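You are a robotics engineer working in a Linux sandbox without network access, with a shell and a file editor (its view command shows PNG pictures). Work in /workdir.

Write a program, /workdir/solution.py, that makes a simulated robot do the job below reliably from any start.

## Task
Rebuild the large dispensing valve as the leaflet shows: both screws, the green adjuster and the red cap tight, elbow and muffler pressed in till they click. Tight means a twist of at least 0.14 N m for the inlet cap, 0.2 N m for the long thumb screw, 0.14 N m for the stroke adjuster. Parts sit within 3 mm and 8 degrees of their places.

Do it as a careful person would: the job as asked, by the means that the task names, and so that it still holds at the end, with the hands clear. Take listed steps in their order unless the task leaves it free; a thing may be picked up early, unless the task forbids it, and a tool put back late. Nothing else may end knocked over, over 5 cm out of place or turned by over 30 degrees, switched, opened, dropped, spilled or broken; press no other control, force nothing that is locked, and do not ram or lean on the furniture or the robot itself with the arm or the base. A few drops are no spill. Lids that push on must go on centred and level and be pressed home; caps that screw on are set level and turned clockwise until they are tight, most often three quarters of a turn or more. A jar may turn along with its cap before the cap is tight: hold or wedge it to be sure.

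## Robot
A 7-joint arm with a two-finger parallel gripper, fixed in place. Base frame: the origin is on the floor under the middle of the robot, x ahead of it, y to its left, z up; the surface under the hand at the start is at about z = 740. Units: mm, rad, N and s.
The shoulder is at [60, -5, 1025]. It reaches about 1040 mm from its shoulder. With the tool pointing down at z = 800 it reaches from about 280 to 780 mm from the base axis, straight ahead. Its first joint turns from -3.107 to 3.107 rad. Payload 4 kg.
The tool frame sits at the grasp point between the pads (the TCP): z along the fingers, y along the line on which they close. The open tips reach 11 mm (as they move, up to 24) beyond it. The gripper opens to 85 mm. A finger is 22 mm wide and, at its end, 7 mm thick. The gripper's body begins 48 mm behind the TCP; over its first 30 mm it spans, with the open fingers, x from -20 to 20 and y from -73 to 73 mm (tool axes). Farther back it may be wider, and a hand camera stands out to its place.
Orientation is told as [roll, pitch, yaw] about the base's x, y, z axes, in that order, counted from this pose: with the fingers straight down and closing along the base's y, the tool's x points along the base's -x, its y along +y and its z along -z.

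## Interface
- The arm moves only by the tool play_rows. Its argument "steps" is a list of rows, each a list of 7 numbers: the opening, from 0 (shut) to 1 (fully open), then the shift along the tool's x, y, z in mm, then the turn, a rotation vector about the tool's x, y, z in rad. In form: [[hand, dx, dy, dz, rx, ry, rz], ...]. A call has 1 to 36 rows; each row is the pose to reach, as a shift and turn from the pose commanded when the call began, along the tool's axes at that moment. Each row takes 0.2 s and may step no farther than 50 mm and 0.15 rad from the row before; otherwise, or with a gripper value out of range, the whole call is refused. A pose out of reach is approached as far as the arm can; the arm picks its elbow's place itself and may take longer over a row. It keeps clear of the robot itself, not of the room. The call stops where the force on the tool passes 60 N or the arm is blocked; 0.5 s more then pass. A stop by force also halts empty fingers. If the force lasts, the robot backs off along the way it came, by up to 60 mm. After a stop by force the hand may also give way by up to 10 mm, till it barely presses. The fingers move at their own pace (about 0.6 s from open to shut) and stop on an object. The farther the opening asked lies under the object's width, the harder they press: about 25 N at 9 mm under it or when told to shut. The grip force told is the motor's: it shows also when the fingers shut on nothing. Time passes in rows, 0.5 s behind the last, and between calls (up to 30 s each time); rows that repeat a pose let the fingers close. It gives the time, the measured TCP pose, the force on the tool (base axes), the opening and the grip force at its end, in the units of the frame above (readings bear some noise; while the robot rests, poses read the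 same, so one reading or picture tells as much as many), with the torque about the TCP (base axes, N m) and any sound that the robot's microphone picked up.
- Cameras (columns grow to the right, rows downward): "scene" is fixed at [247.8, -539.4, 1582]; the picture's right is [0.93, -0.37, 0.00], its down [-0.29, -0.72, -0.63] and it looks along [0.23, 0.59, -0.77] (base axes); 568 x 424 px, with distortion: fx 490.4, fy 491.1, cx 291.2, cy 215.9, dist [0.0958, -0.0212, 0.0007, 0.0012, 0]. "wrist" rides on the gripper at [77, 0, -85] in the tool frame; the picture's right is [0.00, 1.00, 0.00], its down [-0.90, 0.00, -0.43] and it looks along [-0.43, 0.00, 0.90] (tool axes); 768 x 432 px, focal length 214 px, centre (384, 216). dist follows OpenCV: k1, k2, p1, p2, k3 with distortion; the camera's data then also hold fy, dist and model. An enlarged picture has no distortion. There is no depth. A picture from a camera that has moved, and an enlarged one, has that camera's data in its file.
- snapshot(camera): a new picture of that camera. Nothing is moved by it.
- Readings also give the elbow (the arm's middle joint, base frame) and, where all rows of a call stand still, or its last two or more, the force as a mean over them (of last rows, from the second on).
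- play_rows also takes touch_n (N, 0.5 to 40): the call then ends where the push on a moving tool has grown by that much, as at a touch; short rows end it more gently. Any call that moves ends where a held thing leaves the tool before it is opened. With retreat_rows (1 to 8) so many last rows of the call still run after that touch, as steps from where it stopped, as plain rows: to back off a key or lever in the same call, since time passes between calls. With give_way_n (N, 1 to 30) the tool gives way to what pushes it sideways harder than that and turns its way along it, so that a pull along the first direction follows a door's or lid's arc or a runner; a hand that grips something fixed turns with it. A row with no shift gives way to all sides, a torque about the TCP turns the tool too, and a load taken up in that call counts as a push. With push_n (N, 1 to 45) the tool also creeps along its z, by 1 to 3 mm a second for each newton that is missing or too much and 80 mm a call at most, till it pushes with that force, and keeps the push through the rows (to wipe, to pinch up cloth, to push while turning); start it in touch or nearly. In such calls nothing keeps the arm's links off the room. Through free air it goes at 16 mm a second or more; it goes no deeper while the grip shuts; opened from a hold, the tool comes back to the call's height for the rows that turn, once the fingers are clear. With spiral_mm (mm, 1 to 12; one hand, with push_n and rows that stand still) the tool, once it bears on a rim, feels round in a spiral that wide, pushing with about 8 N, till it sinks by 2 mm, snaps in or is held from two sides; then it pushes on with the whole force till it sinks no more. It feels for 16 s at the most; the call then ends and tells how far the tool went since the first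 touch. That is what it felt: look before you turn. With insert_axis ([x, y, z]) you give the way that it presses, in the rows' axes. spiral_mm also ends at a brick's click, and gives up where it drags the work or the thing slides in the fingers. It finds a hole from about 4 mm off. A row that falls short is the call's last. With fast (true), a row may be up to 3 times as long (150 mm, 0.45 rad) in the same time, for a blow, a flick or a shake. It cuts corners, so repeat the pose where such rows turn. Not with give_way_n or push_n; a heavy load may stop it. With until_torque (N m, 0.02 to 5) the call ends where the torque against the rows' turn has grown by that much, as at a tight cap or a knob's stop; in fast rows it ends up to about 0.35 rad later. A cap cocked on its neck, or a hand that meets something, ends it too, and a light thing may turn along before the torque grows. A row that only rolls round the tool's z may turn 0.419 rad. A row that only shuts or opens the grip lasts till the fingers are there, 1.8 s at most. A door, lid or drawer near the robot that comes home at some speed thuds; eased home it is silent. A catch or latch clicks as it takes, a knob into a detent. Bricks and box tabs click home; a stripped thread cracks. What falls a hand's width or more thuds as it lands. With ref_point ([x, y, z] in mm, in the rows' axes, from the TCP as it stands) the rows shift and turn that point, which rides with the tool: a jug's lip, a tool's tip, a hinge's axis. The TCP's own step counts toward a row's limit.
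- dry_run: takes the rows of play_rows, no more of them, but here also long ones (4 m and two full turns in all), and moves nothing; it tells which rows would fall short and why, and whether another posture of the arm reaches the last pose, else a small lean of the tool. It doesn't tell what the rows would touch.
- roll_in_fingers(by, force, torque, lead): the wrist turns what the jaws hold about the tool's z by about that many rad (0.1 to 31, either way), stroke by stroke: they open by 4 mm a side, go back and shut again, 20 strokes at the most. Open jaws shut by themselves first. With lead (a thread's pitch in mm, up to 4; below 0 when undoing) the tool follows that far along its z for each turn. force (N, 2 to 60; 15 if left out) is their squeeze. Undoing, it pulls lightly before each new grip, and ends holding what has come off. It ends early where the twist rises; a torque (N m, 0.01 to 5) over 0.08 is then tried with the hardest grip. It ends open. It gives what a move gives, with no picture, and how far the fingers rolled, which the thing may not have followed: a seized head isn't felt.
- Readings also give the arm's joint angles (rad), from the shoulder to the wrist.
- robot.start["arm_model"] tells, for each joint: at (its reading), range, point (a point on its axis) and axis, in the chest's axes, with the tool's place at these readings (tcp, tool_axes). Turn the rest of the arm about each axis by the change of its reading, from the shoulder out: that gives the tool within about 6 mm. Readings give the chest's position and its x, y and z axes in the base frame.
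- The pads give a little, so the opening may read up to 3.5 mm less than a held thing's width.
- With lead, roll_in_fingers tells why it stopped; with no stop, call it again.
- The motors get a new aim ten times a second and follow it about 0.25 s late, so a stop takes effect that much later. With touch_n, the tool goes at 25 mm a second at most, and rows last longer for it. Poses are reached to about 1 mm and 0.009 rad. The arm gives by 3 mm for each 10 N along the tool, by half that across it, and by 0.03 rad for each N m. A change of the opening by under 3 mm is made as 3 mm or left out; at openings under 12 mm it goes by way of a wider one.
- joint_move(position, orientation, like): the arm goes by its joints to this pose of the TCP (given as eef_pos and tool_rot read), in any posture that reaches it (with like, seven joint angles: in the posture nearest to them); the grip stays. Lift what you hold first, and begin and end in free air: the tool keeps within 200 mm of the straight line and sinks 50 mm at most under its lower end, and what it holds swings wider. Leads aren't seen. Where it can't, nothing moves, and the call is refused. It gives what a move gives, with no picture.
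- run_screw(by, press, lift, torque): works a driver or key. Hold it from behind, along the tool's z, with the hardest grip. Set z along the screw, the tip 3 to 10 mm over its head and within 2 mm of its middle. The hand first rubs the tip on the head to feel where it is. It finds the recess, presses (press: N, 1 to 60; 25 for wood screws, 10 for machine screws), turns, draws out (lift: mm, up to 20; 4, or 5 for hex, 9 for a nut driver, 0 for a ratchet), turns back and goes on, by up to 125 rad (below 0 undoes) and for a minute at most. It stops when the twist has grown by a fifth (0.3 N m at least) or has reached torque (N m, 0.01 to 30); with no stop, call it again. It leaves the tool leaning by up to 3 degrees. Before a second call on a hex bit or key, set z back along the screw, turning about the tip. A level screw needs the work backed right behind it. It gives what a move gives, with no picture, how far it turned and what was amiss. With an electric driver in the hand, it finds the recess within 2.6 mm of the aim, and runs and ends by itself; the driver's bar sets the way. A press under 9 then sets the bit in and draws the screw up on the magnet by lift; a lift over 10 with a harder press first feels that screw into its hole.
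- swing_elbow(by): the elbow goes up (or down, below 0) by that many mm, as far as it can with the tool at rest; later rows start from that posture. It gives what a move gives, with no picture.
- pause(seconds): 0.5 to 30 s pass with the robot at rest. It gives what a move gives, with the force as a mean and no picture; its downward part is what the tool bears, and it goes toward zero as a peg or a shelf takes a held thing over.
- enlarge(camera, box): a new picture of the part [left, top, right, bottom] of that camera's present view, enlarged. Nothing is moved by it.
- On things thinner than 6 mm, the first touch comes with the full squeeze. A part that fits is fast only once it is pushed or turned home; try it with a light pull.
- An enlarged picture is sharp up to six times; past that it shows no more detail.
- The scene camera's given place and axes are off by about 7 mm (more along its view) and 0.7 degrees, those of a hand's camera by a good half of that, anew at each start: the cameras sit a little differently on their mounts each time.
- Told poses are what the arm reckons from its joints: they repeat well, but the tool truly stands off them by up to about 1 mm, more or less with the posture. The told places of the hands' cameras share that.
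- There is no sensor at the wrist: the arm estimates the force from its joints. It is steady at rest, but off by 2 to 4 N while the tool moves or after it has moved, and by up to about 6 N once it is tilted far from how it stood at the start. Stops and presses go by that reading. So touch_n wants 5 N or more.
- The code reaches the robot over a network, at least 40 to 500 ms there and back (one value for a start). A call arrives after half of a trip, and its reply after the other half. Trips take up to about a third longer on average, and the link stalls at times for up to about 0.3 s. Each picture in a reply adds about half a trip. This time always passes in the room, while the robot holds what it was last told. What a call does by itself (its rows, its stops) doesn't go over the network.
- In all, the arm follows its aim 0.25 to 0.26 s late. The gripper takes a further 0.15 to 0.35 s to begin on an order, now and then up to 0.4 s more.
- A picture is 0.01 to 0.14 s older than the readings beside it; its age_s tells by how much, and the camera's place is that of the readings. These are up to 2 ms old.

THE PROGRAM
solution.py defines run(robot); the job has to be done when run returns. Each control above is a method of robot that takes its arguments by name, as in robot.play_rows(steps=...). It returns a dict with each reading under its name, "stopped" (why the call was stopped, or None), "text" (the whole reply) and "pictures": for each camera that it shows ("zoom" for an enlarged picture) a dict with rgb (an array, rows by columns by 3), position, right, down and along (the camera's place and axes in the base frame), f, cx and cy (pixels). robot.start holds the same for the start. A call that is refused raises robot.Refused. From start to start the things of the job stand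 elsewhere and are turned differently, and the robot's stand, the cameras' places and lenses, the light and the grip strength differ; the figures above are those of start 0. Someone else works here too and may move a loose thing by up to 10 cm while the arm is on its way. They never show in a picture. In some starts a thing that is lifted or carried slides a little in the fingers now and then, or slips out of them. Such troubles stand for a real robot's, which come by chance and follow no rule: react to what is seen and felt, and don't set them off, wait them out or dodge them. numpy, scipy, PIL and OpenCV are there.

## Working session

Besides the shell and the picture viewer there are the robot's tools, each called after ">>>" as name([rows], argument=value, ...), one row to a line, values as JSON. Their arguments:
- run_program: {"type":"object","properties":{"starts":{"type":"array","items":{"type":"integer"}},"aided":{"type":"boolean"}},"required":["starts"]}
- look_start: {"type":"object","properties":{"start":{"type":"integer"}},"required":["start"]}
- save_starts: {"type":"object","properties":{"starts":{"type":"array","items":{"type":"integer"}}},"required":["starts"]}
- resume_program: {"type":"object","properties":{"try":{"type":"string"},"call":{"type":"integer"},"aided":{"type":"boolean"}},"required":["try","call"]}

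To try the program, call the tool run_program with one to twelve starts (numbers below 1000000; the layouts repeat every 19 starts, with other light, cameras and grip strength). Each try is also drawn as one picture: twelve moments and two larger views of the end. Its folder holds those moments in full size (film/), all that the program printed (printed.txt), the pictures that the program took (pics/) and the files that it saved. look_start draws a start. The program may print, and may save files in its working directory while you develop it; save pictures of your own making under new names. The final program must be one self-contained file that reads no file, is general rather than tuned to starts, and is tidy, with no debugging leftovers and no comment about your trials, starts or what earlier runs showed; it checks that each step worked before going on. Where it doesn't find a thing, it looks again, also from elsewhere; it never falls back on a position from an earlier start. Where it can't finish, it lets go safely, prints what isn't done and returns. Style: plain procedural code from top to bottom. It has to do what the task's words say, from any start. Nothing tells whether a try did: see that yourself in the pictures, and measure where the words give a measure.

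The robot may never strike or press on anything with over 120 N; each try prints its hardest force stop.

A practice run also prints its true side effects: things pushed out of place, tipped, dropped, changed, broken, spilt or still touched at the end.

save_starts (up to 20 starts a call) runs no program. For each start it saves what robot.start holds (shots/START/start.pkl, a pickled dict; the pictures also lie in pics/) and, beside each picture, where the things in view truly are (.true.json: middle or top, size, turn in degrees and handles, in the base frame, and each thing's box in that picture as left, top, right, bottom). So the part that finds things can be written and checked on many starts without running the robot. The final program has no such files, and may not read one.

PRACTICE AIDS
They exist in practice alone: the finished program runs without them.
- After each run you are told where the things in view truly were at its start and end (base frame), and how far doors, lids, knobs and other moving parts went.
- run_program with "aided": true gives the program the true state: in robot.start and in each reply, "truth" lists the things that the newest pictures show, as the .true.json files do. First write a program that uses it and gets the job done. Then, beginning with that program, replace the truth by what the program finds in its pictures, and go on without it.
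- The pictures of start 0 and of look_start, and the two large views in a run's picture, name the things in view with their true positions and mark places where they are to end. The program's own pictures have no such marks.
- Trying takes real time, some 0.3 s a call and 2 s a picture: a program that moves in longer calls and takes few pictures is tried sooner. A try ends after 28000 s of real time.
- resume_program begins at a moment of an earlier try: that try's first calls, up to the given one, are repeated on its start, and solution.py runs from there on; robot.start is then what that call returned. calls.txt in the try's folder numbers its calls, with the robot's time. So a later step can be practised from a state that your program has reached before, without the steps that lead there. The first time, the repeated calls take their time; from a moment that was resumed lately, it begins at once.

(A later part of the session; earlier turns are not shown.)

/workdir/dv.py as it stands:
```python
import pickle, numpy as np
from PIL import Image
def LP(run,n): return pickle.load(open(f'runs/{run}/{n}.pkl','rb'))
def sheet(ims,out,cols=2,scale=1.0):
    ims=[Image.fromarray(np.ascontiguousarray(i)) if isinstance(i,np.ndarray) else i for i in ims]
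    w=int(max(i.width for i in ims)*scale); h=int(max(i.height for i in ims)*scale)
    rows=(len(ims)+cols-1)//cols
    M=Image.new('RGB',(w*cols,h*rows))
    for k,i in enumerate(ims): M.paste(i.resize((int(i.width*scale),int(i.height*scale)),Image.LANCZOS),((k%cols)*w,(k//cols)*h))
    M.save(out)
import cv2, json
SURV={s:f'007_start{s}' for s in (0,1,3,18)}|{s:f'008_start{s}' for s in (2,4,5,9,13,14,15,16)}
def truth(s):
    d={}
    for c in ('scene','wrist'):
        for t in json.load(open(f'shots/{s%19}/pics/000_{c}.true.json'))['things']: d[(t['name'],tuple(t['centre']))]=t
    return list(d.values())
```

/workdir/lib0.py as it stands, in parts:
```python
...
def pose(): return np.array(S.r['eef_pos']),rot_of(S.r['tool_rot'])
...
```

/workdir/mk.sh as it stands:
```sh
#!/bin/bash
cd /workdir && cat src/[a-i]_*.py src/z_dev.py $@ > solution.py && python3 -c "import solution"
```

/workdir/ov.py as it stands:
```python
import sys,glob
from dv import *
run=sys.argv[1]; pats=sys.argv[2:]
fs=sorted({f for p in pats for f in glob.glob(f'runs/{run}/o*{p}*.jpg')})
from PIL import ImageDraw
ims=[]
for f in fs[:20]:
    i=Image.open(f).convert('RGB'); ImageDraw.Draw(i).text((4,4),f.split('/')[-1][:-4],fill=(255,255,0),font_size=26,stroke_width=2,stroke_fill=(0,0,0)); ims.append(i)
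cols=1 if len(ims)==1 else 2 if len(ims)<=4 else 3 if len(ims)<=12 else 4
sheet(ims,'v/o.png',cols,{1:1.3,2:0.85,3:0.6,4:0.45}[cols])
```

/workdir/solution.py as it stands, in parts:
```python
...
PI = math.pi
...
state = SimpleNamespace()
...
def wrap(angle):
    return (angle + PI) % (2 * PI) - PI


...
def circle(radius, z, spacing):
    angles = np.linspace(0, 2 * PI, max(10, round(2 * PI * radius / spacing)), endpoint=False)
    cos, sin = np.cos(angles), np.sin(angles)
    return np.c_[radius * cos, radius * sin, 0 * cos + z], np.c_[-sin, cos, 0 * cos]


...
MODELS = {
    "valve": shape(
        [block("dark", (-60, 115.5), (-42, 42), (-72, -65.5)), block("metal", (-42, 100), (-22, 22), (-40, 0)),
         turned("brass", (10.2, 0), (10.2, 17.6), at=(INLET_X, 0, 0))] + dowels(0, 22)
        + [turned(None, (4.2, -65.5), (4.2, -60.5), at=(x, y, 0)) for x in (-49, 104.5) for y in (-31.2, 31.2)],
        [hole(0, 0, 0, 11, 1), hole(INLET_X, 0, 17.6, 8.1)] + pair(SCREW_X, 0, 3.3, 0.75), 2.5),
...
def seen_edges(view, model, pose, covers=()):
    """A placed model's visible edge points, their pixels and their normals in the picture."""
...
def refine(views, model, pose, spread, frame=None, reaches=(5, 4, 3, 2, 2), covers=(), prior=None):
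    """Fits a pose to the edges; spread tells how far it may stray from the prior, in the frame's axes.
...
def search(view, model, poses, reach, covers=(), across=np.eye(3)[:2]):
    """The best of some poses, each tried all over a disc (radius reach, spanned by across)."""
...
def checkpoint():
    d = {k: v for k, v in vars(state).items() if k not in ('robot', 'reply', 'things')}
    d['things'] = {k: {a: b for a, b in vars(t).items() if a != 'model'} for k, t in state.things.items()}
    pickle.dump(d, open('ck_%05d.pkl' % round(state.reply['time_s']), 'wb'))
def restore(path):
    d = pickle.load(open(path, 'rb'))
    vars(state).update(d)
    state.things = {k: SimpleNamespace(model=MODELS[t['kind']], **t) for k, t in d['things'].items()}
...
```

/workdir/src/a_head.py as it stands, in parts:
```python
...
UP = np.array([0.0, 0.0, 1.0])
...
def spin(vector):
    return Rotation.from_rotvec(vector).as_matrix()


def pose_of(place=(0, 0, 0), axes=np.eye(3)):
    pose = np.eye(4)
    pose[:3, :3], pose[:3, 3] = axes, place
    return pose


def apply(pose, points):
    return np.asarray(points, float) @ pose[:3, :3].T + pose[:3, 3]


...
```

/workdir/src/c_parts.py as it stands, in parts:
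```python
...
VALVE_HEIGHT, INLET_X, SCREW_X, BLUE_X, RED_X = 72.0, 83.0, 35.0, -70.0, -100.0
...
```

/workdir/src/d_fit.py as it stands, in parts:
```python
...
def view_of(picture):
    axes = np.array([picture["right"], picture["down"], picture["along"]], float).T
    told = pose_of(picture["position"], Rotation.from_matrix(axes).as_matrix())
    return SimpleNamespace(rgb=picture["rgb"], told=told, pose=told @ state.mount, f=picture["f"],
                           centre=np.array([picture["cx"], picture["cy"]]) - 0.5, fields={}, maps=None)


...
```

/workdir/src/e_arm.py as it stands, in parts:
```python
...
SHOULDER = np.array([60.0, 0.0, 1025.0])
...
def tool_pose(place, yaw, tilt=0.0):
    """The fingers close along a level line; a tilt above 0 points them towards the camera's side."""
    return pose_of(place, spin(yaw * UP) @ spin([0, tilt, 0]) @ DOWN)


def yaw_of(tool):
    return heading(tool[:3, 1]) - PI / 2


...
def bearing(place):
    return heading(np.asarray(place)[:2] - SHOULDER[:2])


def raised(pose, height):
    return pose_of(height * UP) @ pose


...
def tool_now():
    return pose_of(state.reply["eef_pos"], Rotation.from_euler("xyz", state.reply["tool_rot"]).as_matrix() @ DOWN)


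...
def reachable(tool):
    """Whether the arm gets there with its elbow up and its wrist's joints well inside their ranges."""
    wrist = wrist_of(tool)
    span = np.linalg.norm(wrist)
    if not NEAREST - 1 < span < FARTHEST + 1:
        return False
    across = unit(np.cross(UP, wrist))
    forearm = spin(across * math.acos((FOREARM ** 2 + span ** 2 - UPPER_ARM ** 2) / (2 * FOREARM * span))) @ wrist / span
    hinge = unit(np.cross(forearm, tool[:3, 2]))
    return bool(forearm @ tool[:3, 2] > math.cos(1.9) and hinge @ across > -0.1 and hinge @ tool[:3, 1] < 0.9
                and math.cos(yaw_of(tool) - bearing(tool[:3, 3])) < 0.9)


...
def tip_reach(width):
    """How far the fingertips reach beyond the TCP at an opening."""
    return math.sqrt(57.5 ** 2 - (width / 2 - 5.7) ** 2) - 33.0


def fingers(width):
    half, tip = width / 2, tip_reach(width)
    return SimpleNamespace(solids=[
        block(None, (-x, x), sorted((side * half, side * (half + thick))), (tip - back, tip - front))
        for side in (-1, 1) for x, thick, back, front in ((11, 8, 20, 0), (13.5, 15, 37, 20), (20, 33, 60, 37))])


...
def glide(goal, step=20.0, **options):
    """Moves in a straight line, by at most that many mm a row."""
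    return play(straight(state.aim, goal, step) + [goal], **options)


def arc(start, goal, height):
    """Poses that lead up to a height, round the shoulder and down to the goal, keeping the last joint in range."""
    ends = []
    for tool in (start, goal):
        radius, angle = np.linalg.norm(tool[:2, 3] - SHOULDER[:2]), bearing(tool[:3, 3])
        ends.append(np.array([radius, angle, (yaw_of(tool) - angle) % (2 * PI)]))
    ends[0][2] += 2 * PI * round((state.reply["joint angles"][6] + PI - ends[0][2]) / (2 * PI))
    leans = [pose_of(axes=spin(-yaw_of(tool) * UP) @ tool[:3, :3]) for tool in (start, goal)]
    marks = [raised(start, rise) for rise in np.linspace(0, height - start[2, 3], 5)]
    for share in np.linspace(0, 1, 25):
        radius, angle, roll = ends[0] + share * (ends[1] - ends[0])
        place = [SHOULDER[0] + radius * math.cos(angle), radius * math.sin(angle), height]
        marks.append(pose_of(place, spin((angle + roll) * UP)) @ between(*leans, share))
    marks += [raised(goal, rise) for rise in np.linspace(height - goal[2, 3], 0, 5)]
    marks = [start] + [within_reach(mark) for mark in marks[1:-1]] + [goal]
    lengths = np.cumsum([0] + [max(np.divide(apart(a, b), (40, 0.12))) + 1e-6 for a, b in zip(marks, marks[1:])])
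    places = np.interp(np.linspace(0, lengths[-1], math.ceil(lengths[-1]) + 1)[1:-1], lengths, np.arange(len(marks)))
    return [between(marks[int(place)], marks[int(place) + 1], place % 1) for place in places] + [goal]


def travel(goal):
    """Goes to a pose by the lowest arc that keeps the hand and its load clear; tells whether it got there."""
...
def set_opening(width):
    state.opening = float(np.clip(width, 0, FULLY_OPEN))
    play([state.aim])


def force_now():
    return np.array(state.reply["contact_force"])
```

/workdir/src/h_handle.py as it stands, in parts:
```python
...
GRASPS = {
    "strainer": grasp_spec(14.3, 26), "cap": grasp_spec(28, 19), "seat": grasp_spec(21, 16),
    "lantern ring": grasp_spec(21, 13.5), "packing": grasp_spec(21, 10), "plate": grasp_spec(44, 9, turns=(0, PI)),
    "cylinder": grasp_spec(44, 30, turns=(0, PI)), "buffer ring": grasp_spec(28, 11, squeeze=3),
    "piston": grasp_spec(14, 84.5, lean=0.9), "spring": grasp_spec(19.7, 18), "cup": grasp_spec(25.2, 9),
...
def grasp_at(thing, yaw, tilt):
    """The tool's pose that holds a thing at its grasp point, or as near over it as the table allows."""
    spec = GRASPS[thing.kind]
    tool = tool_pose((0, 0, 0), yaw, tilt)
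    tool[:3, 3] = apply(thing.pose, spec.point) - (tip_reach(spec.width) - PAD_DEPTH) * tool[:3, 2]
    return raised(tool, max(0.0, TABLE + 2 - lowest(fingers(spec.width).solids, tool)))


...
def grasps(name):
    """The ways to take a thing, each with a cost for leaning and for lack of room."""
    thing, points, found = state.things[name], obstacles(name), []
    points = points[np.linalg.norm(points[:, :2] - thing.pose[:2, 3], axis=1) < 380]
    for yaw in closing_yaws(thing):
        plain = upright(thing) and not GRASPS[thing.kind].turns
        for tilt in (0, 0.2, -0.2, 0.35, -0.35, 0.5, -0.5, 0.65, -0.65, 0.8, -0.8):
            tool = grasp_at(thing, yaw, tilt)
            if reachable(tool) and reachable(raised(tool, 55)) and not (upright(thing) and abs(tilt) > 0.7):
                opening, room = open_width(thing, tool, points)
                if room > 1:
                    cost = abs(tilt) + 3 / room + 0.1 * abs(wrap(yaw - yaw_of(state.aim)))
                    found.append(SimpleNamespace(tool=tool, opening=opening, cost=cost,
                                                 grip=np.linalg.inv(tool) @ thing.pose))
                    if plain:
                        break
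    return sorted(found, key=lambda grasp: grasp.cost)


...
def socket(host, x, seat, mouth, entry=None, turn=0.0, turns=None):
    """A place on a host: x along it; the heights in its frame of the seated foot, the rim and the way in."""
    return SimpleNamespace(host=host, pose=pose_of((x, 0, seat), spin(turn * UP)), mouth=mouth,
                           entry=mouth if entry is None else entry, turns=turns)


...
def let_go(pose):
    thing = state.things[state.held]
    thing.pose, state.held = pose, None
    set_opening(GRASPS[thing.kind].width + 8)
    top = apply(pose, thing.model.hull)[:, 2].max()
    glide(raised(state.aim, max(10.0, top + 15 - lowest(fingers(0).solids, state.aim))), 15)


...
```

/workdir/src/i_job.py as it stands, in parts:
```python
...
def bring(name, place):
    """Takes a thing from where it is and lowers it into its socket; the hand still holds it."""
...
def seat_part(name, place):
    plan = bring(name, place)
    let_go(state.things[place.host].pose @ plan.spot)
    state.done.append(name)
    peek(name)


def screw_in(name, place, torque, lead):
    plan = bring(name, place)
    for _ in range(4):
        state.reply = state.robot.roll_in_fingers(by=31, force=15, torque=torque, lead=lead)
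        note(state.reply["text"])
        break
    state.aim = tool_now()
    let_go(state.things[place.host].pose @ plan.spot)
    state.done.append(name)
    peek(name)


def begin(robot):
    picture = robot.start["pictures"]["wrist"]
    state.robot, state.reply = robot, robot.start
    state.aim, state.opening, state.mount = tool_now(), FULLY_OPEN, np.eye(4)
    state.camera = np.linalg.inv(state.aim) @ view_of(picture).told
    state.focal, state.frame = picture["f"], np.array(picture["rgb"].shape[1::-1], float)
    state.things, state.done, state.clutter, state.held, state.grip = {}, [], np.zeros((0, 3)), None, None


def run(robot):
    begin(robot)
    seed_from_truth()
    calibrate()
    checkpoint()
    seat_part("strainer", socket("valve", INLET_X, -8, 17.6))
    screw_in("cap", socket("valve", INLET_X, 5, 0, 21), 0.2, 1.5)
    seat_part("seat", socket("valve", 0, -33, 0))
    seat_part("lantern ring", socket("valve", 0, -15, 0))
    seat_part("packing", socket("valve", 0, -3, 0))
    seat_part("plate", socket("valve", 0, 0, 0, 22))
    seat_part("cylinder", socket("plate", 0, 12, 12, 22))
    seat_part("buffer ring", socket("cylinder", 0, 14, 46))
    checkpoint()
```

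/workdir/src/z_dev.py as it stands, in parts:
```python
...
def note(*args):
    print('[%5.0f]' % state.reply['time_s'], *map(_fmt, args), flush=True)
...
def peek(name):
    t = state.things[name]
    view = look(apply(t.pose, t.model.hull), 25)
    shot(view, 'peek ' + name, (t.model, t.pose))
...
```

View /workdir/v/o.png

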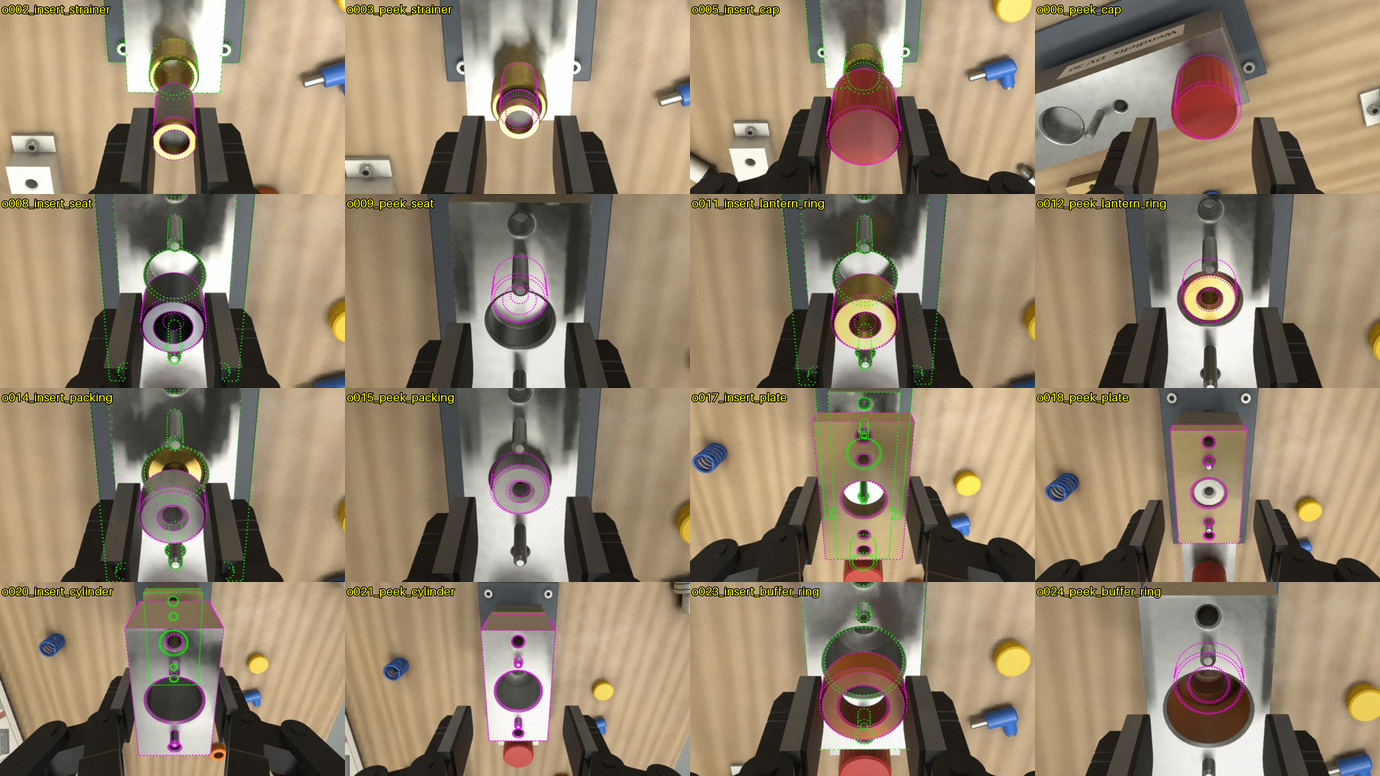

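```bash
cd /workdir && cat > dl.py <<'EOF'
import importlib, sys, glob
from dv import *
exec(open('solution.py').read(),globals())
state.reply={'time_s':0}
def LV(run,pat):
    f=sorted(glob.glob(f'runs/{run}/o*{pat}*.pkl'))[0]; d=pickle.load(open(f,'rb'))
    return SimpleNamespace(rgb=d['rgb'],pose=d['pose'],told=d['told'],f=d['f'],centre=d['centre'],fields={},maps=None,covers=[(fingers(d['width']),d['tool'])],tool=d['tool'],placed=d['placed'])
def overlay(view,model,pose,im=None,col=(255,0,255),k=1):
    if im is None: im=cv2.resize(view.rgb,None,fx=k,fy=k,interpolation=cv2.INTER_CUBIC)
    _,px,_=seen_edges(view,model,pose)
    for u,v in (px+.5)*k-.5: cv2.circle(im,(int(round(u*16)),int(round(v*16))),12,col,-1,cv2.LINE_AA,4)
    return im
EOF
python3 - <<'EOF'
from dl import *
for n in ('strainer','cap','lantern ring','packing','plate','cylinder'):
    v=LV('010_start0','peek_'+n.replace(' ','_')); p0=v.placed[0]; M=MODELS[n]
    best=max((search(v,M,[raised(p0,dz)],0.6,v.covers)[::-1]+(dz,) for dz in np.arange(-8,12,0.5)),key=lambda a:a[0])
    p,m=refine([v],M,best[1],(0.3,0.3,3,0.002,0.002,0.002),covers=v.covers)
    print(n,round(best[0],2),round(m,2),np.round(p[:3,3]-[518.21,-19,813.18],2))
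EOF
python3 - <<'EOF'
import re
s=open('/workdir/src/i_job.py').read()
a=s.index("def run(robot):")
s=s[:a]+'''def run(robot):
    begin(robot)
    restore('/workdir/runs/010_start0/ck_00258.pkl')
    state.things["buffer ring"].pose[2,3] -= 6
    seat_part("piston", socket("cylinder", 0, -36, 46, 54))
    checkpoint()
    seat_part("spring", socket("cylinder", 0, 33, 46, 60))
    seat_part("cup", socket("cylinder", 0, 51, 46, 61))
    checkpoint()
    seat_part("cover", socket("cylinder", 0, 46, 46, 66, turn=0 if state.things["cylinder"].pose[1, 0] > 0 else PI))
    checkpoint()
'''
open('/workdir/src/i_job.py','w').write(s)
s=open('/workdir/src/h_handle.py').read()
s=s.replace("0.1 * abs(wrap(yaw - yaw_of(state.aim)))","0.08 * abs(roll_of(tool) - PI)")
open('/workdir/src/h_handle.py','w').write(s)
s=open('/workdir/src/e_arm.py').read()
s=s.replace('''def raised(pose''','''def roll_of(tool):
    """The yaw as the arm feels it: its last joint is at its limits near 0 and a full turn."""
    return (yaw_of(tool) - bearing(tool[:3, 3])) % (2 * PI)


def raised(pose''')
s=s.replace("math.cos(yaw_of(tool) - bearing(tool[:3, 3])) < 0.9","math.cos(roll_of(tool)) < 0.9")
s=s.replace('''    ends = []
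    for tool in (start, goal):
        radius, angle = np.linalg.norm(tool[:2, 3] - SHOULDER[:2]), bearing(tool[:3, 3])
        ends.append(np.array([radius, angle, (yaw_of(tool) - angle) % (2 * PI)]))
''','''    ends = np.array([[np.linalg.norm(tool[:2, 3] - SHOULDER[:2]), bearing(tool[:3, 3]), roll_of(tool)]
                     for tool in (start, goal)])
''')
open('/workdir/src/e_arm.py','w').write(s)
EOF
./mk.sh; tail -3 runs/010_start0/calls.txt
```

```text
strainer 0.44 0.52 [-7.000e-02  8.248e+01 -9.800e-01]
cap 0.22 0.33 [ 0.27 82.69  4.36]
lantern ring 0.54 0.61 [ -0.17  -0.06 -15.83]
packing 0.51 0.76 [-0.81 -0.55 -1.79]
plate 0.66 0.68 [-0.32  0.37 -0.96]
cylinder 0.69 0.72 [ 0.1   0.43 11.36]
120 257.4 s play_rows
121 258.5 s play_rows
122 258.7 s enlarge
```

>>> resume_program(try="010_start0", call=122)

```text
start 0: the program crashed; ended at 259 s after 0 calls; force stops 0; side effects: none; picture: runs/011_start0/film.png
truly, at the start (base frame, mm): carbide seat middle [512.0, 265.0, 749.0], turned -171.0 degrees; lantern ring middle [531.0, -117.0, 747.0], turned -157.0 degrees; stem packing middle [322.0, 54.0, 746.0], turned 122.0 degrees; isolator plate middle [641.0, -68.0, 746.0], turned -3.0 degrees; air cylinder middle [353.0, -213.0, 767.0], turned 40.0 degrees; buffer ring middle [447.0, 218.0, 746.0], turned 150.0 degrees; closing spring middle [662.0, 16.0, 753.0], turned -165.0 degrees; spring cup middle [409.0, 49.0, 745.0], turned -129.0 degrees; cylinder cover middle [476.0, -241.0, 755.0], turned 113.0 degrees; inlet strainer middle [412.0, -65.0, 754.0], turned 67.0 degrees; needle piston middle [348.0, -96.0, 754.0], turned -165.0 degrees; inlet cap middle [674.0, 77.0, 755.0], turned 119.0 degrees; long thumb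 screw middle [618.0, -188.0, 803.0], turned -90.0 degrees; long thumb screw middle [618.0, -312.0, 803.0], turned -90.0 degrees; stroke adjuster middle [350.0, 227.0, 751.0], turned -41.0 degrees; air elbow middle [414.0, 110.0, 746.0], turned 109.0 degrees
truly, at the end (base frame, mm): isolator plate middle [518.0, -20.0, 818.0], turned -90.0 degrees; air cylinder middle [518.0, -20.0, 851.0], turned 90.0 degrees; buffer ring middle [519.0, -20.0, 838.0], turned 145.0 degrees; closing spring middle [662.0, 16.0, 753.0], turned -165.0 degrees; spring cup middle [409.0, 49.0, 745.0], turned -129.0 degrees; cylinder cover middle [476.0, -241.0, 755.0], turned 113.0 degrees; needle piston middle [348.0, -96.0, 754.0], turned -165.0 degrees; inlet cap middle [518.0, 62.0, 832.0], turned 12.0 degrees; long thumb screw middle [618.0, -188.0, 803.0], turned -90.0 degrees; long thumb screw middle [618.0, -312.0, 803.0], turned -90.0 degrees; stroke adjuster middle [350.0, 227.0, 751.0], turned -41.0 degrees; air elbow middle [414.0, 110.0, 746.0], turned 109.0 degrees; leaflet middle [845.0, 56.0, 873.0], turned -93.0 degrees
Traceback (most recent call last):
  File "solution.py", line 908, in run
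    begin(robot)
    ~~~~~^^^^^^^
  File "solution.py", line 899, in begin
    picture = robot.start["pictures"]["wrist"]
              ~~~~~~~~~~~~~~~~~~~~~~~^^^^^^^^^
KeyError: 'wrist'
```

```bash
cd /workdir && python3 - <<'EOF'
s=open('/workdir/src/i_job.py').read()
s=s.replace('''    begin(robot)
    restore(''','''    state.robot, state.reply = robot, robot.start
    restore(''')
s=s.replace('''    state.things["buffer ring"].pose[2,3] -= 6
''','''    state.things["buffer ring"].pose[2,3] -= 6
    for k in state.done + ["valve"]: state.things[k].pose[2,3] -= 0.9
''')
open('/workdir/src/i_job.py','w').write(s)
EOF
./mk.sh
```

```text
(no output)
```

>>> resume_program(try="010_start0", call=122)

```text
start 0: the program ran to its end; ended at 380 s after 59 calls; force stops 0; side effects: none; picture: runs/012_start0/film.png
truly, at the start (base frame, mm): carbide seat middle [512.0, 265.0, 749.0], turned -171.0 degrees; lantern ring middle [531.0, -117.0, 747.0], turned -157.0 degrees; stem packing middle [322.0, 54.0, 746.0], turned 122.0 degrees; isolator plate middle [641.0, -68.0, 746.0], turned -3.0 degrees; air cylinder middle [353.0, -213.0, 767.0], turned 40.0 degrees; buffer ring middle [447.0, 218.0, 746.0], turned 150.0 degrees; closing spring middle [662.0, 16.0, 753.0], turned -165.0 degrees; spring cup middle [409.0, 49.0, 745.0], turned -129.0 degrees; cylinder cover middle [476.0, -241.0, 755.0], turned 113.0 degrees; inlet strainer middle [412.0, -65.0, 754.0], turned 67.0 degrees; needle piston middle [348.0, -96.0, 754.0], turned -165.0 degrees; inlet cap middle [674.0, 77.0, 755.0], turned 119.0 degrees; long thumb screw middle [618.0, -188.0, 803.0], turned -90.0 degrees; long thumb screw middle [618.0, -312.0, 803.0], turned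 -90.0 degrees; stroke adjuster middle [350.0, 227.0, 751.0], turned -41.0 degrees; air elbow middle [414.0, 110.0, 746.0], turned 109.0 degrees
truly, at the end (base frame, mm): isolator plate middle [518.0, -20.0, 818.0], turned -90.0 degrees; air cylinder middle [518.0, -20.0, 851.0], turned 90.0 degrees; cylinder cover middle [518.0, -55.0, 886.0], turned -90.0 degrees; inlet cap middle [518.0, 62.0, 832.0], turned 12.0 degrees; long thumb screw middle [618.0, -188.0, 803.0], turned -90.0 degrees; long thumb screw middle [618.0, -312.0, 803.0], turned -90.0 degrees; stroke adjuster middle [350.0, 227.0, 751.0], turned -41.0 degrees; air elbow middle [414.0, 110.0, 746.0], turned 109.0 degrees; leaflet middle [845.0, 56.0, 873.0], turned -93.0 degrees; blue elbow middle [616.0, -440.0, 765.0], turned 90.0 degrees
[  259] plan piston pick -1.31 -0.65 put -4.71 0.92
[  268] refit piston score 0.49 match 0.56 moved [0.56, -1.59, 0.0]
[  272] at grasp [0.02, 0.24, 0.21] [0.8, -0.3, 0.4]
[  273] closed piston 14.00 20.80 [0.7, -0.4, 0.1]
[  275] held? 14.00 20.90 [0.9, -1.0, -1.0]
[  284] held? 14.00 20.10 [1.8, -1.0, 0.1]
[  284] grip piston match 0.51 change [0.13, -0.02, 0.41] [0.001, 0.007, 0.001]
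[  284] host cylinder 0.57 [0.02, -0.47, 0.0]
[  286] aim error [0.16, 0.54, 0.34] [1.2, -2.3, -1.4]
[  294] lowered piston True None foot [-0.1, 0.15, -23.8] short [-0.04, -0.36, 0.24] [1.5, -3.3, -1.0] 
[  296] plan spring pick -3.14 0.00 put 1.57 0.00
[  302] refit spring score 0.68 match 0.60 moved [-0.44, 0.11, 0.0]
[  306] at grasp [0.04, -0.3, 0.05] [1.1, -0.6, -0.5]
[  307] closed spring 19.20 22.40 [0.4, 0.6, -0.2]
[  308] held? 19.20 22.90 [1.1, -0.6, -0.4]
[  313] held? 19.20 23.20 [0.0, 0.0, -0.7]
[  313] grip spring match 0.51 change [-1.7, -0.3, 0.41] [0.0, -0.052, 0.0]
[  313] host cylinder 0.71 [0.39, 0.35, 0.0]
[  315] aim error [-0.46, -0.36, 0.36] [0.7, -1.8, 0.2]
[  318] lowered spring True None foot [0.03, -0.04, 36.56] short [0.04, -0.061, 0.082] [-1.1, -1.7, 0.8] 
[  320] plan cup pick -2.20 0.00 put 1.57 0.00
[  329] refit cup score 0.71 match 0.70 moved [0.27, -0.44, -0.0]
[  332] at grasp [0.33, -0.66, -0.28] [0.0, -1.7, -3.0]
[  333] closed cup 25.10 23.40 [0.1, -1.6, -2.8]
[  335] held? 25.10 23.70 [-0.2, -0.2, -0.4]
[  342] held? 25.10 23.40 [-1.2, -0.8, -0.7]
[  342] grip cup match 0.63 change [-1.12, 0.25, -0.19] [0.001, -0.008, -0.0]
[  342] host cylinder 0.64 [-0.1, 0.28, 0.0]
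[  344] aim error [0.07, -0.71, -0.3] [1.1, -0.9, 0.5]
[  346] lowered cup True None foot [-0.27, 0.19, 53.6] short [-0.33, -0.31, 2.6] [-0.8, -0.4, 5.5] 
[  348] plan cover pick -1.17 0.00 put -4.71 0.00
[  357] refit cover score 0.66 match 0.71 moved [0.92, 0.11, 0.01]
[  361] at grasp [-0.24, 0.1, -0.96] [1.1, -0.2, -1.2]
[  362] closed cover 44.00 23.70 [1.4, -0.4, 0.1]
[  364] held? 44.00 23.70 [-0.4, -1.3, -2.6]
[  372] held? 44.00 23.60 [0.6, -0.9, -3.2]
[  372] grip cover match 0.68 change [-0.91, 0.01, -0.43] [-0.001, -0.001, 0.001]
[  372] host cylinder 0.18 [0.039, 0.014, 0.0]
[  374] aim error [-0.45, -0.33, -0.76] [-0.2, 0.0, -5.4]
[  377] lowered cover True None foot [-0.14, 0.32, 46.4] short [-0.35, -0.23, 0.34] [1.6, 0.4, -1.4]
```

```bash
cd /workdir && python3 ov.py 012_start0 "" ; tail -2 runs/012_start0/calls.txt; ls runs/012_start0/ck*
```

```text
180 379.7 s play_rows
181 379.9 s enlarge
runs/012_start0/ck_00296.pkl
runs/012_start0/ck_00348.pkl
runs/012_start0/ck_00380.pkl
```

View /workdir/v/o.png

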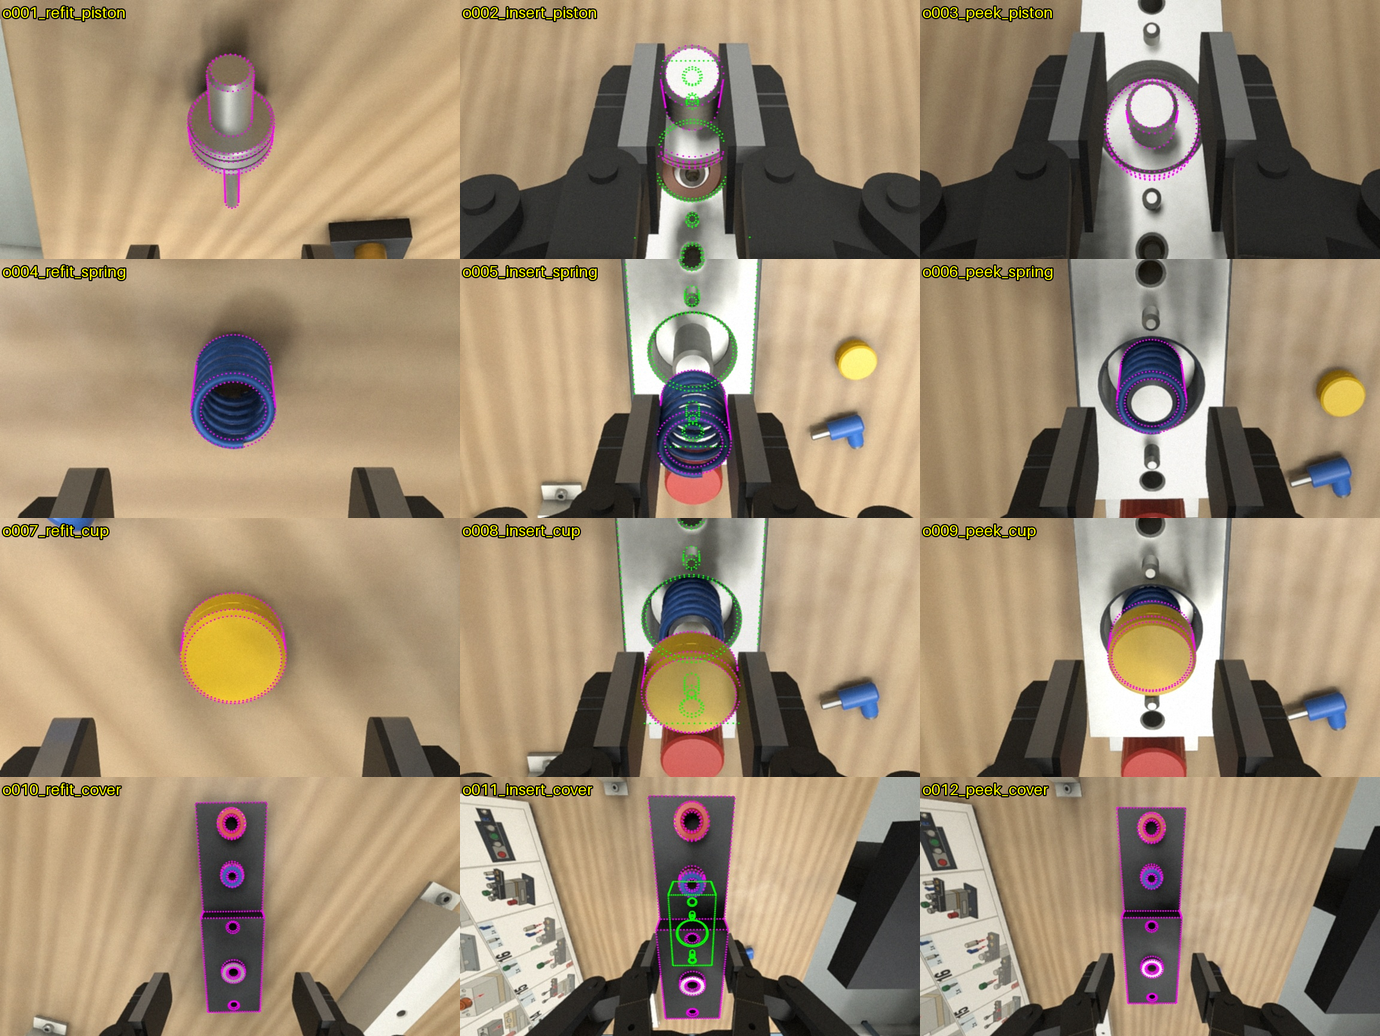

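```bash
cd /workdir && python3 - <<'EOF'
s=open('/workdir/src/i_job.py').read()
a=s.index("def run(robot):")
s=s[:a]+'''def run(robot):
    state.robot, state.reply = robot, robot.start
    restore('/workdir/runs/012_start0/ck_00380.pkl')
    screw_in("screw 1", socket("cover", SCREW_X, -67, 26), 0.28, 1.0)
    checkpoint()
    screw_in("screw 2", socket("cover", -SCREW_X, -67, 26), 0.28, 1.0)
    checkpoint()
    plan = bring("adjuster", socket("cover", 0, 21.7, 31))
    checkpoint()
    let_go(tool_now() @ state.grip)
    peek("adjuster")
    checkpoint()
'''
s=s.replace('''        note(state.reply["text"])
        break
''','''        note({k: v for k, v in state.reply.items() if k not in ("text", "elbow", "chest position", "chest axes", "pictures")})
        if state.reply["stopped"]:
            break
''')
open('/workdir/src/i_job.py','w').write(s)
EOF
./mk.sh
```

```text
(no output)
```

>>> resume_program(try="012_start0", call=181)

```text
start 0: the program ran to its end; ended at 872 s after 51 calls; force stops 0; side effects: none; picture: runs/013_start0/film.png
truly, at the start (base frame, mm): carbide seat middle [512.0, 265.0, 749.0], turned -171.0 degrees; lantern ring middle [531.0, -117.0, 747.0], turned -157.0 degrees; stem packing middle [322.0, 54.0, 746.0], turned 122.0 degrees; isolator plate middle [641.0, -68.0, 746.0], turned -3.0 degrees; air cylinder middle [353.0, -213.0, 767.0], turned 40.0 degrees; buffer ring middle [447.0, 218.0, 746.0], turned 150.0 degrees; closing spring middle [662.0, 16.0, 753.0], turned -165.0 degrees; spring cup middle [409.0, 49.0, 745.0], turned -129.0 degrees; cylinder cover middle [476.0, -241.0, 755.0], turned 113.0 degrees; inlet strainer middle [412.0, -65.0, 754.0], turned 67.0 degrees; needle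 piston middle [348.0, -96.0, 754.0], turned -165.0 degrees; inlet cap middle [674.0, 77.0, 755.0], turned 119.0 degrees; long thumb screw middle [618.0, -188.0, 803.0], turned -90.0 degrees; long thumb screw middle [618.0, -312.0, 803.0], turned -90.0 degrees; stroke adjuster middle [350.0, 227.0, 751.0], turned -41.0 degrees; air elbow middle [414.0, 110.0, 746.0], turned 109.0 degrees
truly, at the end (base frame, mm): isolator plate middle [518.0, -20.0, 818.0], turned -90.0 degrees; air cylinder middle [518.0, -20.0, 851.0], turned 90.0 degrees; cylinder cover middle [518.0, -55.0, 885.0], turned -90.0 degrees; inlet cap middle [518.0, 62.0, 832.0], turned 12.0 degrees; long thumb screw middle [518.0, 15.0, 863.0], turned 167.0 degrees; long thumb screw middle [518.0, -55.0, 863.0], turned -175.0 degrees; stroke adjuster middle [518.0, -20.0, 921.0], turned 88.0 degrees; air elbow middle [414.0, 110.0, 746.0], turned 109.0 degrees; exhaust muffler middle [671.0, 207.0, 749.0], turned 42.0 degrees; leaflet middle [845.0, 56.0, 873.0], turned -93.0 degrees
n screw 2 pick -3.77 0.00 put 1.57 0.00
[  616] refit screw score 0.34 match 0.46 moved [-0.9, 1.45, 0.0]
[  620] at grasp [0.97, 0.89, 0.07] [0.6, -0.8, -0.6]
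[  621] closed screw 2 24.80 22.60 [0.7, -1.0, -0.3]
[  623] held? 24.80 22.20 [0.2, 0.0, -3.6]
[  626] held? 24.80 22.00 [0.5, -0.6, -2.5]
[  626] grip screw match 0.50 change [-0.13, 1.17, -0.43] [-0.01, 0.002, -0.0]
[  626] host cover 0.65 [0.13, -0.27, 0.0]
[  628] aim error [0.42, 0.43, -0.16] [0.2, -1.5, -2.4]
[  637] lowered screw 2 False stopped in row 20: the force on the tool changed by as much as was asked; the commanded pose now lies on the row's line, as far along as the tool got foot [-34.22, 0.2, -60.06] short [-0.28, 1.23, 6.94] [0.8, -0.9, -0.1] 
[  700] {'stopped': None, 'time_s': 699.8, 'eef_pos': [517.3, -54.1, 938.4], 'tool_rot': [-0.006, -0.014, -0.696], 'contact_force': [0.4, -0.2, -0.7], 'mean force': [0.63, -0.17, -0.74], 'ft_torque': [0.01, 0.13, -0.14], 'gripper_width': 37.5, 'finger_force': 0.0, 'joint angles': [0.623, 0.723, 1.262, 1.662, -0.709, 1.283, -3.067], 'fingers rolled': 14.835, 'strokes': 6}
[  772] {'stopped': None, 'time_s': 772.2, 'eef_pos': [518.2, -54.7, 935.2], 'tool_rot': [-0.014, -0.009, -0.698], 'contact_force': [0.8, -1.2, -0.1], 'mean force': [0.71, -1.12, -0.27], 'ft_torque': [0.2, 0.13, -0.21], 'gripper_width': 37.5, 'finger_force': 0.0, 'joint angles': [0.618, 0.738, 1.264, 1.653, -0.714, 1.295, -3.065], 'fingers rolled': 15.708, 'strokes': 6}
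[  836] {'stopped': 'the twist at the wrist rose to the torque asked for', 'time_s': 835.6, 'eef_pos': [518.2, -55.2, 933.4], 'tool_rot': [-0.004, 0.025, 1.946], 'contact_force': [0.5, -0.7, -0.8], 'mean force': [0.77, -0.71, -0.91], 'ft_torque': [0.18, 0.18, -0.21], 'gripper_width': 38.1, 'finger_force': 0.2, 'joint angles': [0.223, 0.482, 0.492, 1.658, -0.236, 1.047, -0.86], 'fingers rolled': 7.4, 'strokes': 6}
[  838] plan adjuster pick -0.72 -0.65 put -4.71 0.68
[  847] refit adjuster score 0.53 match 0.48 moved [2.15, -1.08, -0.0]
[  852] at grasp [-0.08, 0.36, -0.02] [1.3, -0.4, -0.2]
[  853] closed adjuster 28.10 22.00 [1.1, -0.3, -0.4]
[  854] held? 28.10 22.00 [0.8, -2.9, -1.2]
[  865] held? 28.10 22.40 [1.1, -2.1, 0.2]
[  865] grip adjuster match 0.34 change [-0.42, 0.01, 0.24] [-0.0, -0.004, -0.0]
[  865] host cover 0.61 [0.02, 0.0, 0.0]
[  867] aim error [-0.05, 0.03, 0.25] [0.9, -2.1, -0.2]
[  870] lowered adjuster True None foot [-1.27, 0.31, 22.67] short [-0.05, -1.17, 0.95] [0.6, -4.3, 0.0]
```

```bash
cd /workdir && head -16 runs/013_start0/printed.txt | cut -c1-600; python3 ov.py 013_start0 "" ; tail -22 runs/013_start0/calls.txt; ls runs/013_start0/ck*
```

```text
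[  380] plan screw 1 pick -3.46 0.00 put 1.57 0.00
[  384] refit screw score 0.33 match 0.39 moved [-0.7, 1.18, -0.0]
[  387] at grasp [-0.49, -0.42, -0.63] [0.5, -0.6, 0.0]
[  388] closed screw 1 24.80 22.20 [0.3, -0.1, 0.6]
[  390] held? 24.80 22.50 [-0.6, -0.8, -2.5]
[  394] held? 24.80 23.10 [1.6, -1.5, -0.6]
[  394] grip screw match 0.47 change [-1.01, 0.23, -0.56] [-0.002, -0.01, -0.0]
[  394] host cover 0.73 [-0.18, -0.37, -0.0]
[  396] aim error [0.56, -0.05, 0.27] [1.7, -0.9, -2.5]
[  405] lowered screw 1 False stopped in row 20: the force on the tool changed by as much as was asked; the commanded pose now lies on the row's line, as far along as the tool got foot [35.94, -0.59, -59.73] short [0.16, 0.55, 7.27] [0.3, 0.1, -0.6] 
[  469] {'stopped': None, 'time_s': 468.6, 'eef_pos': [517.5, 15.7, 938.3], 'tool_rot': [-0.014, -0.005, -0.522], 'contact_force': [1.2, -0.8, -0.2], 'mean force': [1.2, -1.0, -0.24], 'ft_torque': [-0.05, -0.02, -0.16], 'gripper_width': 38.1, 'finger_force': 0.0, 'joint angles': [0.766, 0.71, 1.234, 1.658, -0.682, 1.279, -3.065], 'fingers rolled': 14.661, 'strokes': 6}
[  528] {'stopped': None, 'time_s': 528.1, 'eef_pos': [517.8, 15.8, 936.3], 'tool_rot': [-0.007, -0.007, -0.525], 'contact_force': [0.9, -0.5, -0.5], 'mean force': [0.85, -0.56, -0.37], 'ft_torque': [-0.01, 0.15, -0.09], 'gripper_width': 38.1, 'finger_force': 0.0, 'joint angles': [0.763, 0.709, 1.23, 1.665, -0.688, 1.271, -3.063], 'fingers rolled': 12.566, 'strokes': 5}
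[  598] {'stopped': None, 'time_s': 597.6, 'eef_pos': [517.9, 15.8, 935.2], 'tool_rot': [-0.004, 0.017, 1.279], 'contact_force': [-0.2, -1.1, -1.1], 'mean force': [-0.11, -1.05, -1.29], 'ft_torque': [0.15, -0.05, -0.18], 'gripper_width': 38.1, 'finger_force': 0.1, 'joint angles': [0.417, 0.492, 0.559, 1.651, -0.269, 1.079, -1.648], 'fingers rolled': 11.519, 'strokes': 6}
[  609] {'stopped': 'the twist at the wrist rose to the torque asked for', 'time_s': 609.3, 'eef_pos': [518.0, 15.9, 935.3], 'tool_rot': [-0.009, 0.014, 1.112], 'contact_force': [0.7, -0.9, -1.4], 'mean force': [0.62, -1.04, -1.38], 'ft_torque': [0.05, 0.12, 0.0], 'gripper_width': 38.1, 'finger_force': 0.0, 'joint angles': [0.445, 0.499, 0.6, 1.653, -0.291, 1.082, -1.794], 'fingers rolled': 0.035, 'strokes': 2}
[  612] plan screw 2 pick -3.77 0.00 put 1.57 0.00
[  616] refit screw score 0.34 match 0.46 moved [-0.9, 1.45, 0.0]
211 699.8 s roll_in_fingers
212 772.2 s roll_in_fingers
213 835.6 s roll_in_fingers
214 836.9 s play_rows
215 838.1 s play_rows
216 838.3 s enlarge
217 843.6 s play_rows
218 847.2 s play_rows
219 847.4 s enlarge
220 848.8 s play_rows
221 851.5 s play_rows
222 852.7 s play_rows
223 853.9 s play_rows
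224 859.5 s play_rows
225 864.1 s play_rows
226 865.4 s play_rows
227 865.6 s enlarge
228 867.3 s play_rows
229 869.5 s play_rows
230 870.7 s play_rows
231 872.2 s play_rows
232 872.3 s enlarge
runs/013_start0/ck_00612.pkl
runs/013_start0/ck_00838.pkl
runs/013_start0/ck_00870.pkl
runs/013_start0/ck_00872.pkl
```

View /workdir/v/o.png

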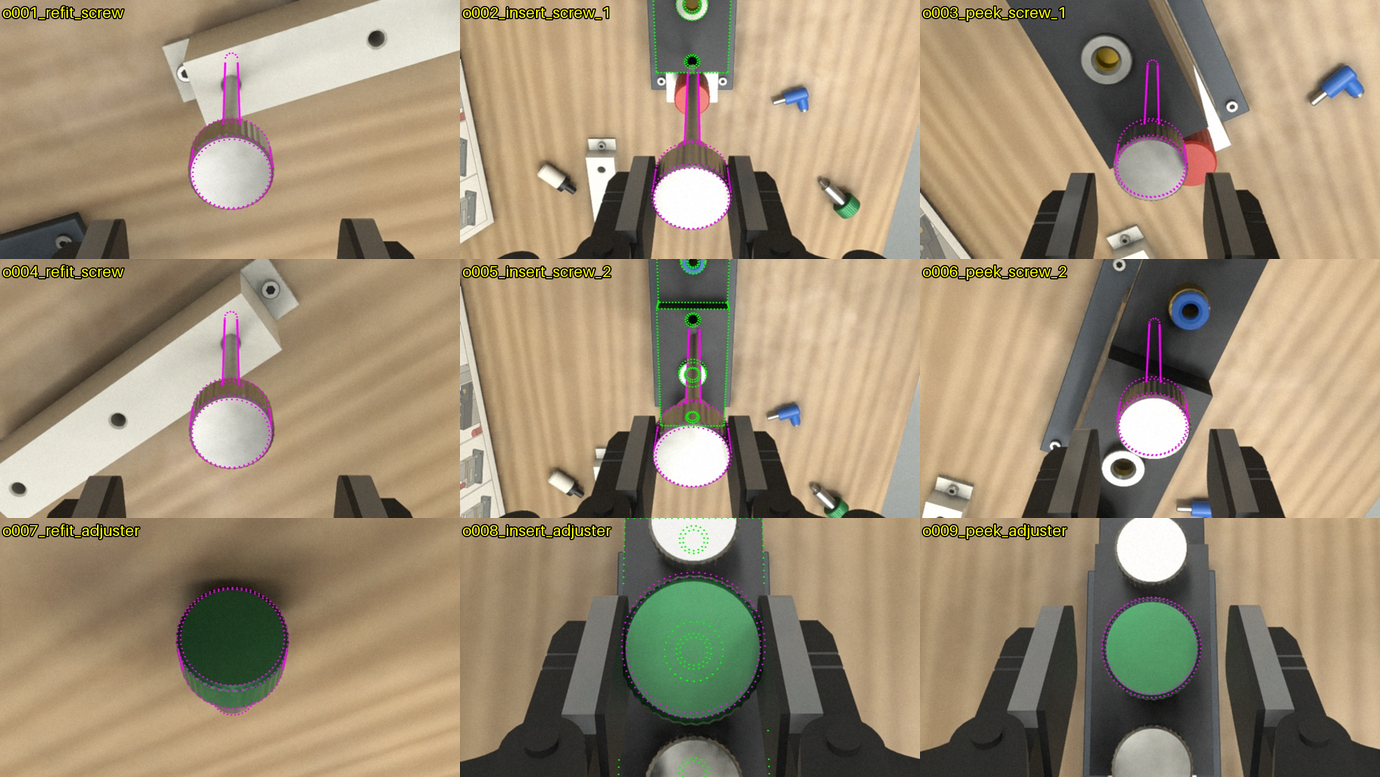

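```bash
cd /workdir && python3 - <<'EOF'
s=open('/workdir/src/i_job.py').read()
a=s.index("def run(robot):")
s=s[:a]+'''def said():
    note({k: v for k, v in state.reply.items() if k not in ("text", "elbow", "chest position", "chest axes", "pictures", "joint angles")})


def press(name, place):
    plan = bring(name, place)
    said()
    let_go(tool_now() @ state.grip)
    peek(name)
    thing = state.things[name]
    top = apply(thing.pose, [0, 0, thing.model.hull[:, 2].max()])
    tool = tool_pose(top + tip_reach(0) * UP, PI / 2)
    travel(raised(tool, 20))
    set_opening(0)
    glide(raised(tool, 4))
    for k in range(14):
        glide(raised(state.aim, -2), 1)
        note(tool_now()[2, 3] - tool[2, 3], force_now(), [v for k, v in state.reply.items() if "sound" in k or "hear" in k], state.reply["text"].split("chest axes")[1][50:])
        if force_now()[2] > 35:
            break
    glide(raised(tool, 20))
    set_opening(40)
    peek(name)


def run(robot):
    state.robot, state.reply = robot, robot.start
    restore('/workdir/runs/013_start0/ck_00872.pkl')
    thing = state.things["adjuster"]
    thing.pose = state.things["cover"].pose @ pose_of((0, 0, 25))
    tool = grasp_at(thing, PI / 2 * 3, 0)
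    state.opening = 40
    travel(raised(tool, 30))
    glide(tool, 5, touch_n=10)
    for _ in range(3):
        t0 = time.time()
        state.reply = state.robot.roll_in_fingers(by=31, force=15, torque=0.21, lead=1.0)
        said()
        note("real", time.time() - t0)
        if state.reply["stopped"]:
            break
    state.aim = tool_now()
    state.held = "adjuster"
    let_go(state.things["cover"].pose @ pose_of((0, 0, 21.7)))
    peek("adjuster")
    state.done.append("adjuster")
    checkpoint()
    state.things["muffler"].pose = pose_of((671 + 17.5, 207 + 15.7, 748.8), spin([0, 0, math.radians(42)]) @ spin([0, -PI / 2, 0]))
    try:
        press("elbow", socket("cover", BLUE_X, 14, 27, turn=-PI / 2))
    except Unfinished as e:
        note(e)
    checkpoint()
    press("muffler", socket("cover", RED_X, 14, 27))
'''
open('/workdir/src/i_job.py','w').write(s)
EOF
./mk.sh; python3 - <<'EOF'
from dl import *
d=pickle.load(open('seeds.pkl','rb'))[0]
print(np.round(d['elbow'][1],2)); print(np.round(d['muffler'][1],2))
v=view_of(LP('007_start0','s5')['pic']) if (setattr(state,'mount',np.eye(4)) or 1) else 0
sheet([LP('007_start0','s%d'%k)['pic']['rgb'] for k in range(9)],'v/o.png',3,0.6)
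EOF
```

```text
[[-3.3000e-01 -0.0000e+00 -9.5000e-01  4.3351e+02]
 [ 9.5000e-01 -0.0000e+00 -3.3000e-01  1.1016e+02]
 [-0.0000e+00 -1.0000e+00  0.0000e+00  7.4650e+02]
 [ 0.0000e+00  0.0000e+00  0.0000e+00  1.0000e+00]]
[[-0.0000e+00  5.0000e-01 -8.7000e-01  6.9235e+02]
 [-0.0000e+00 -8.7000e-01 -5.0000e-01  1.9875e+02]
 [-1.0000e+00  0.0000e+00  0.0000e+00  7.4900e+02]
 [ 0.0000e+00  0.0000e+00  0.0000e+00  1.0000e+00]]
```

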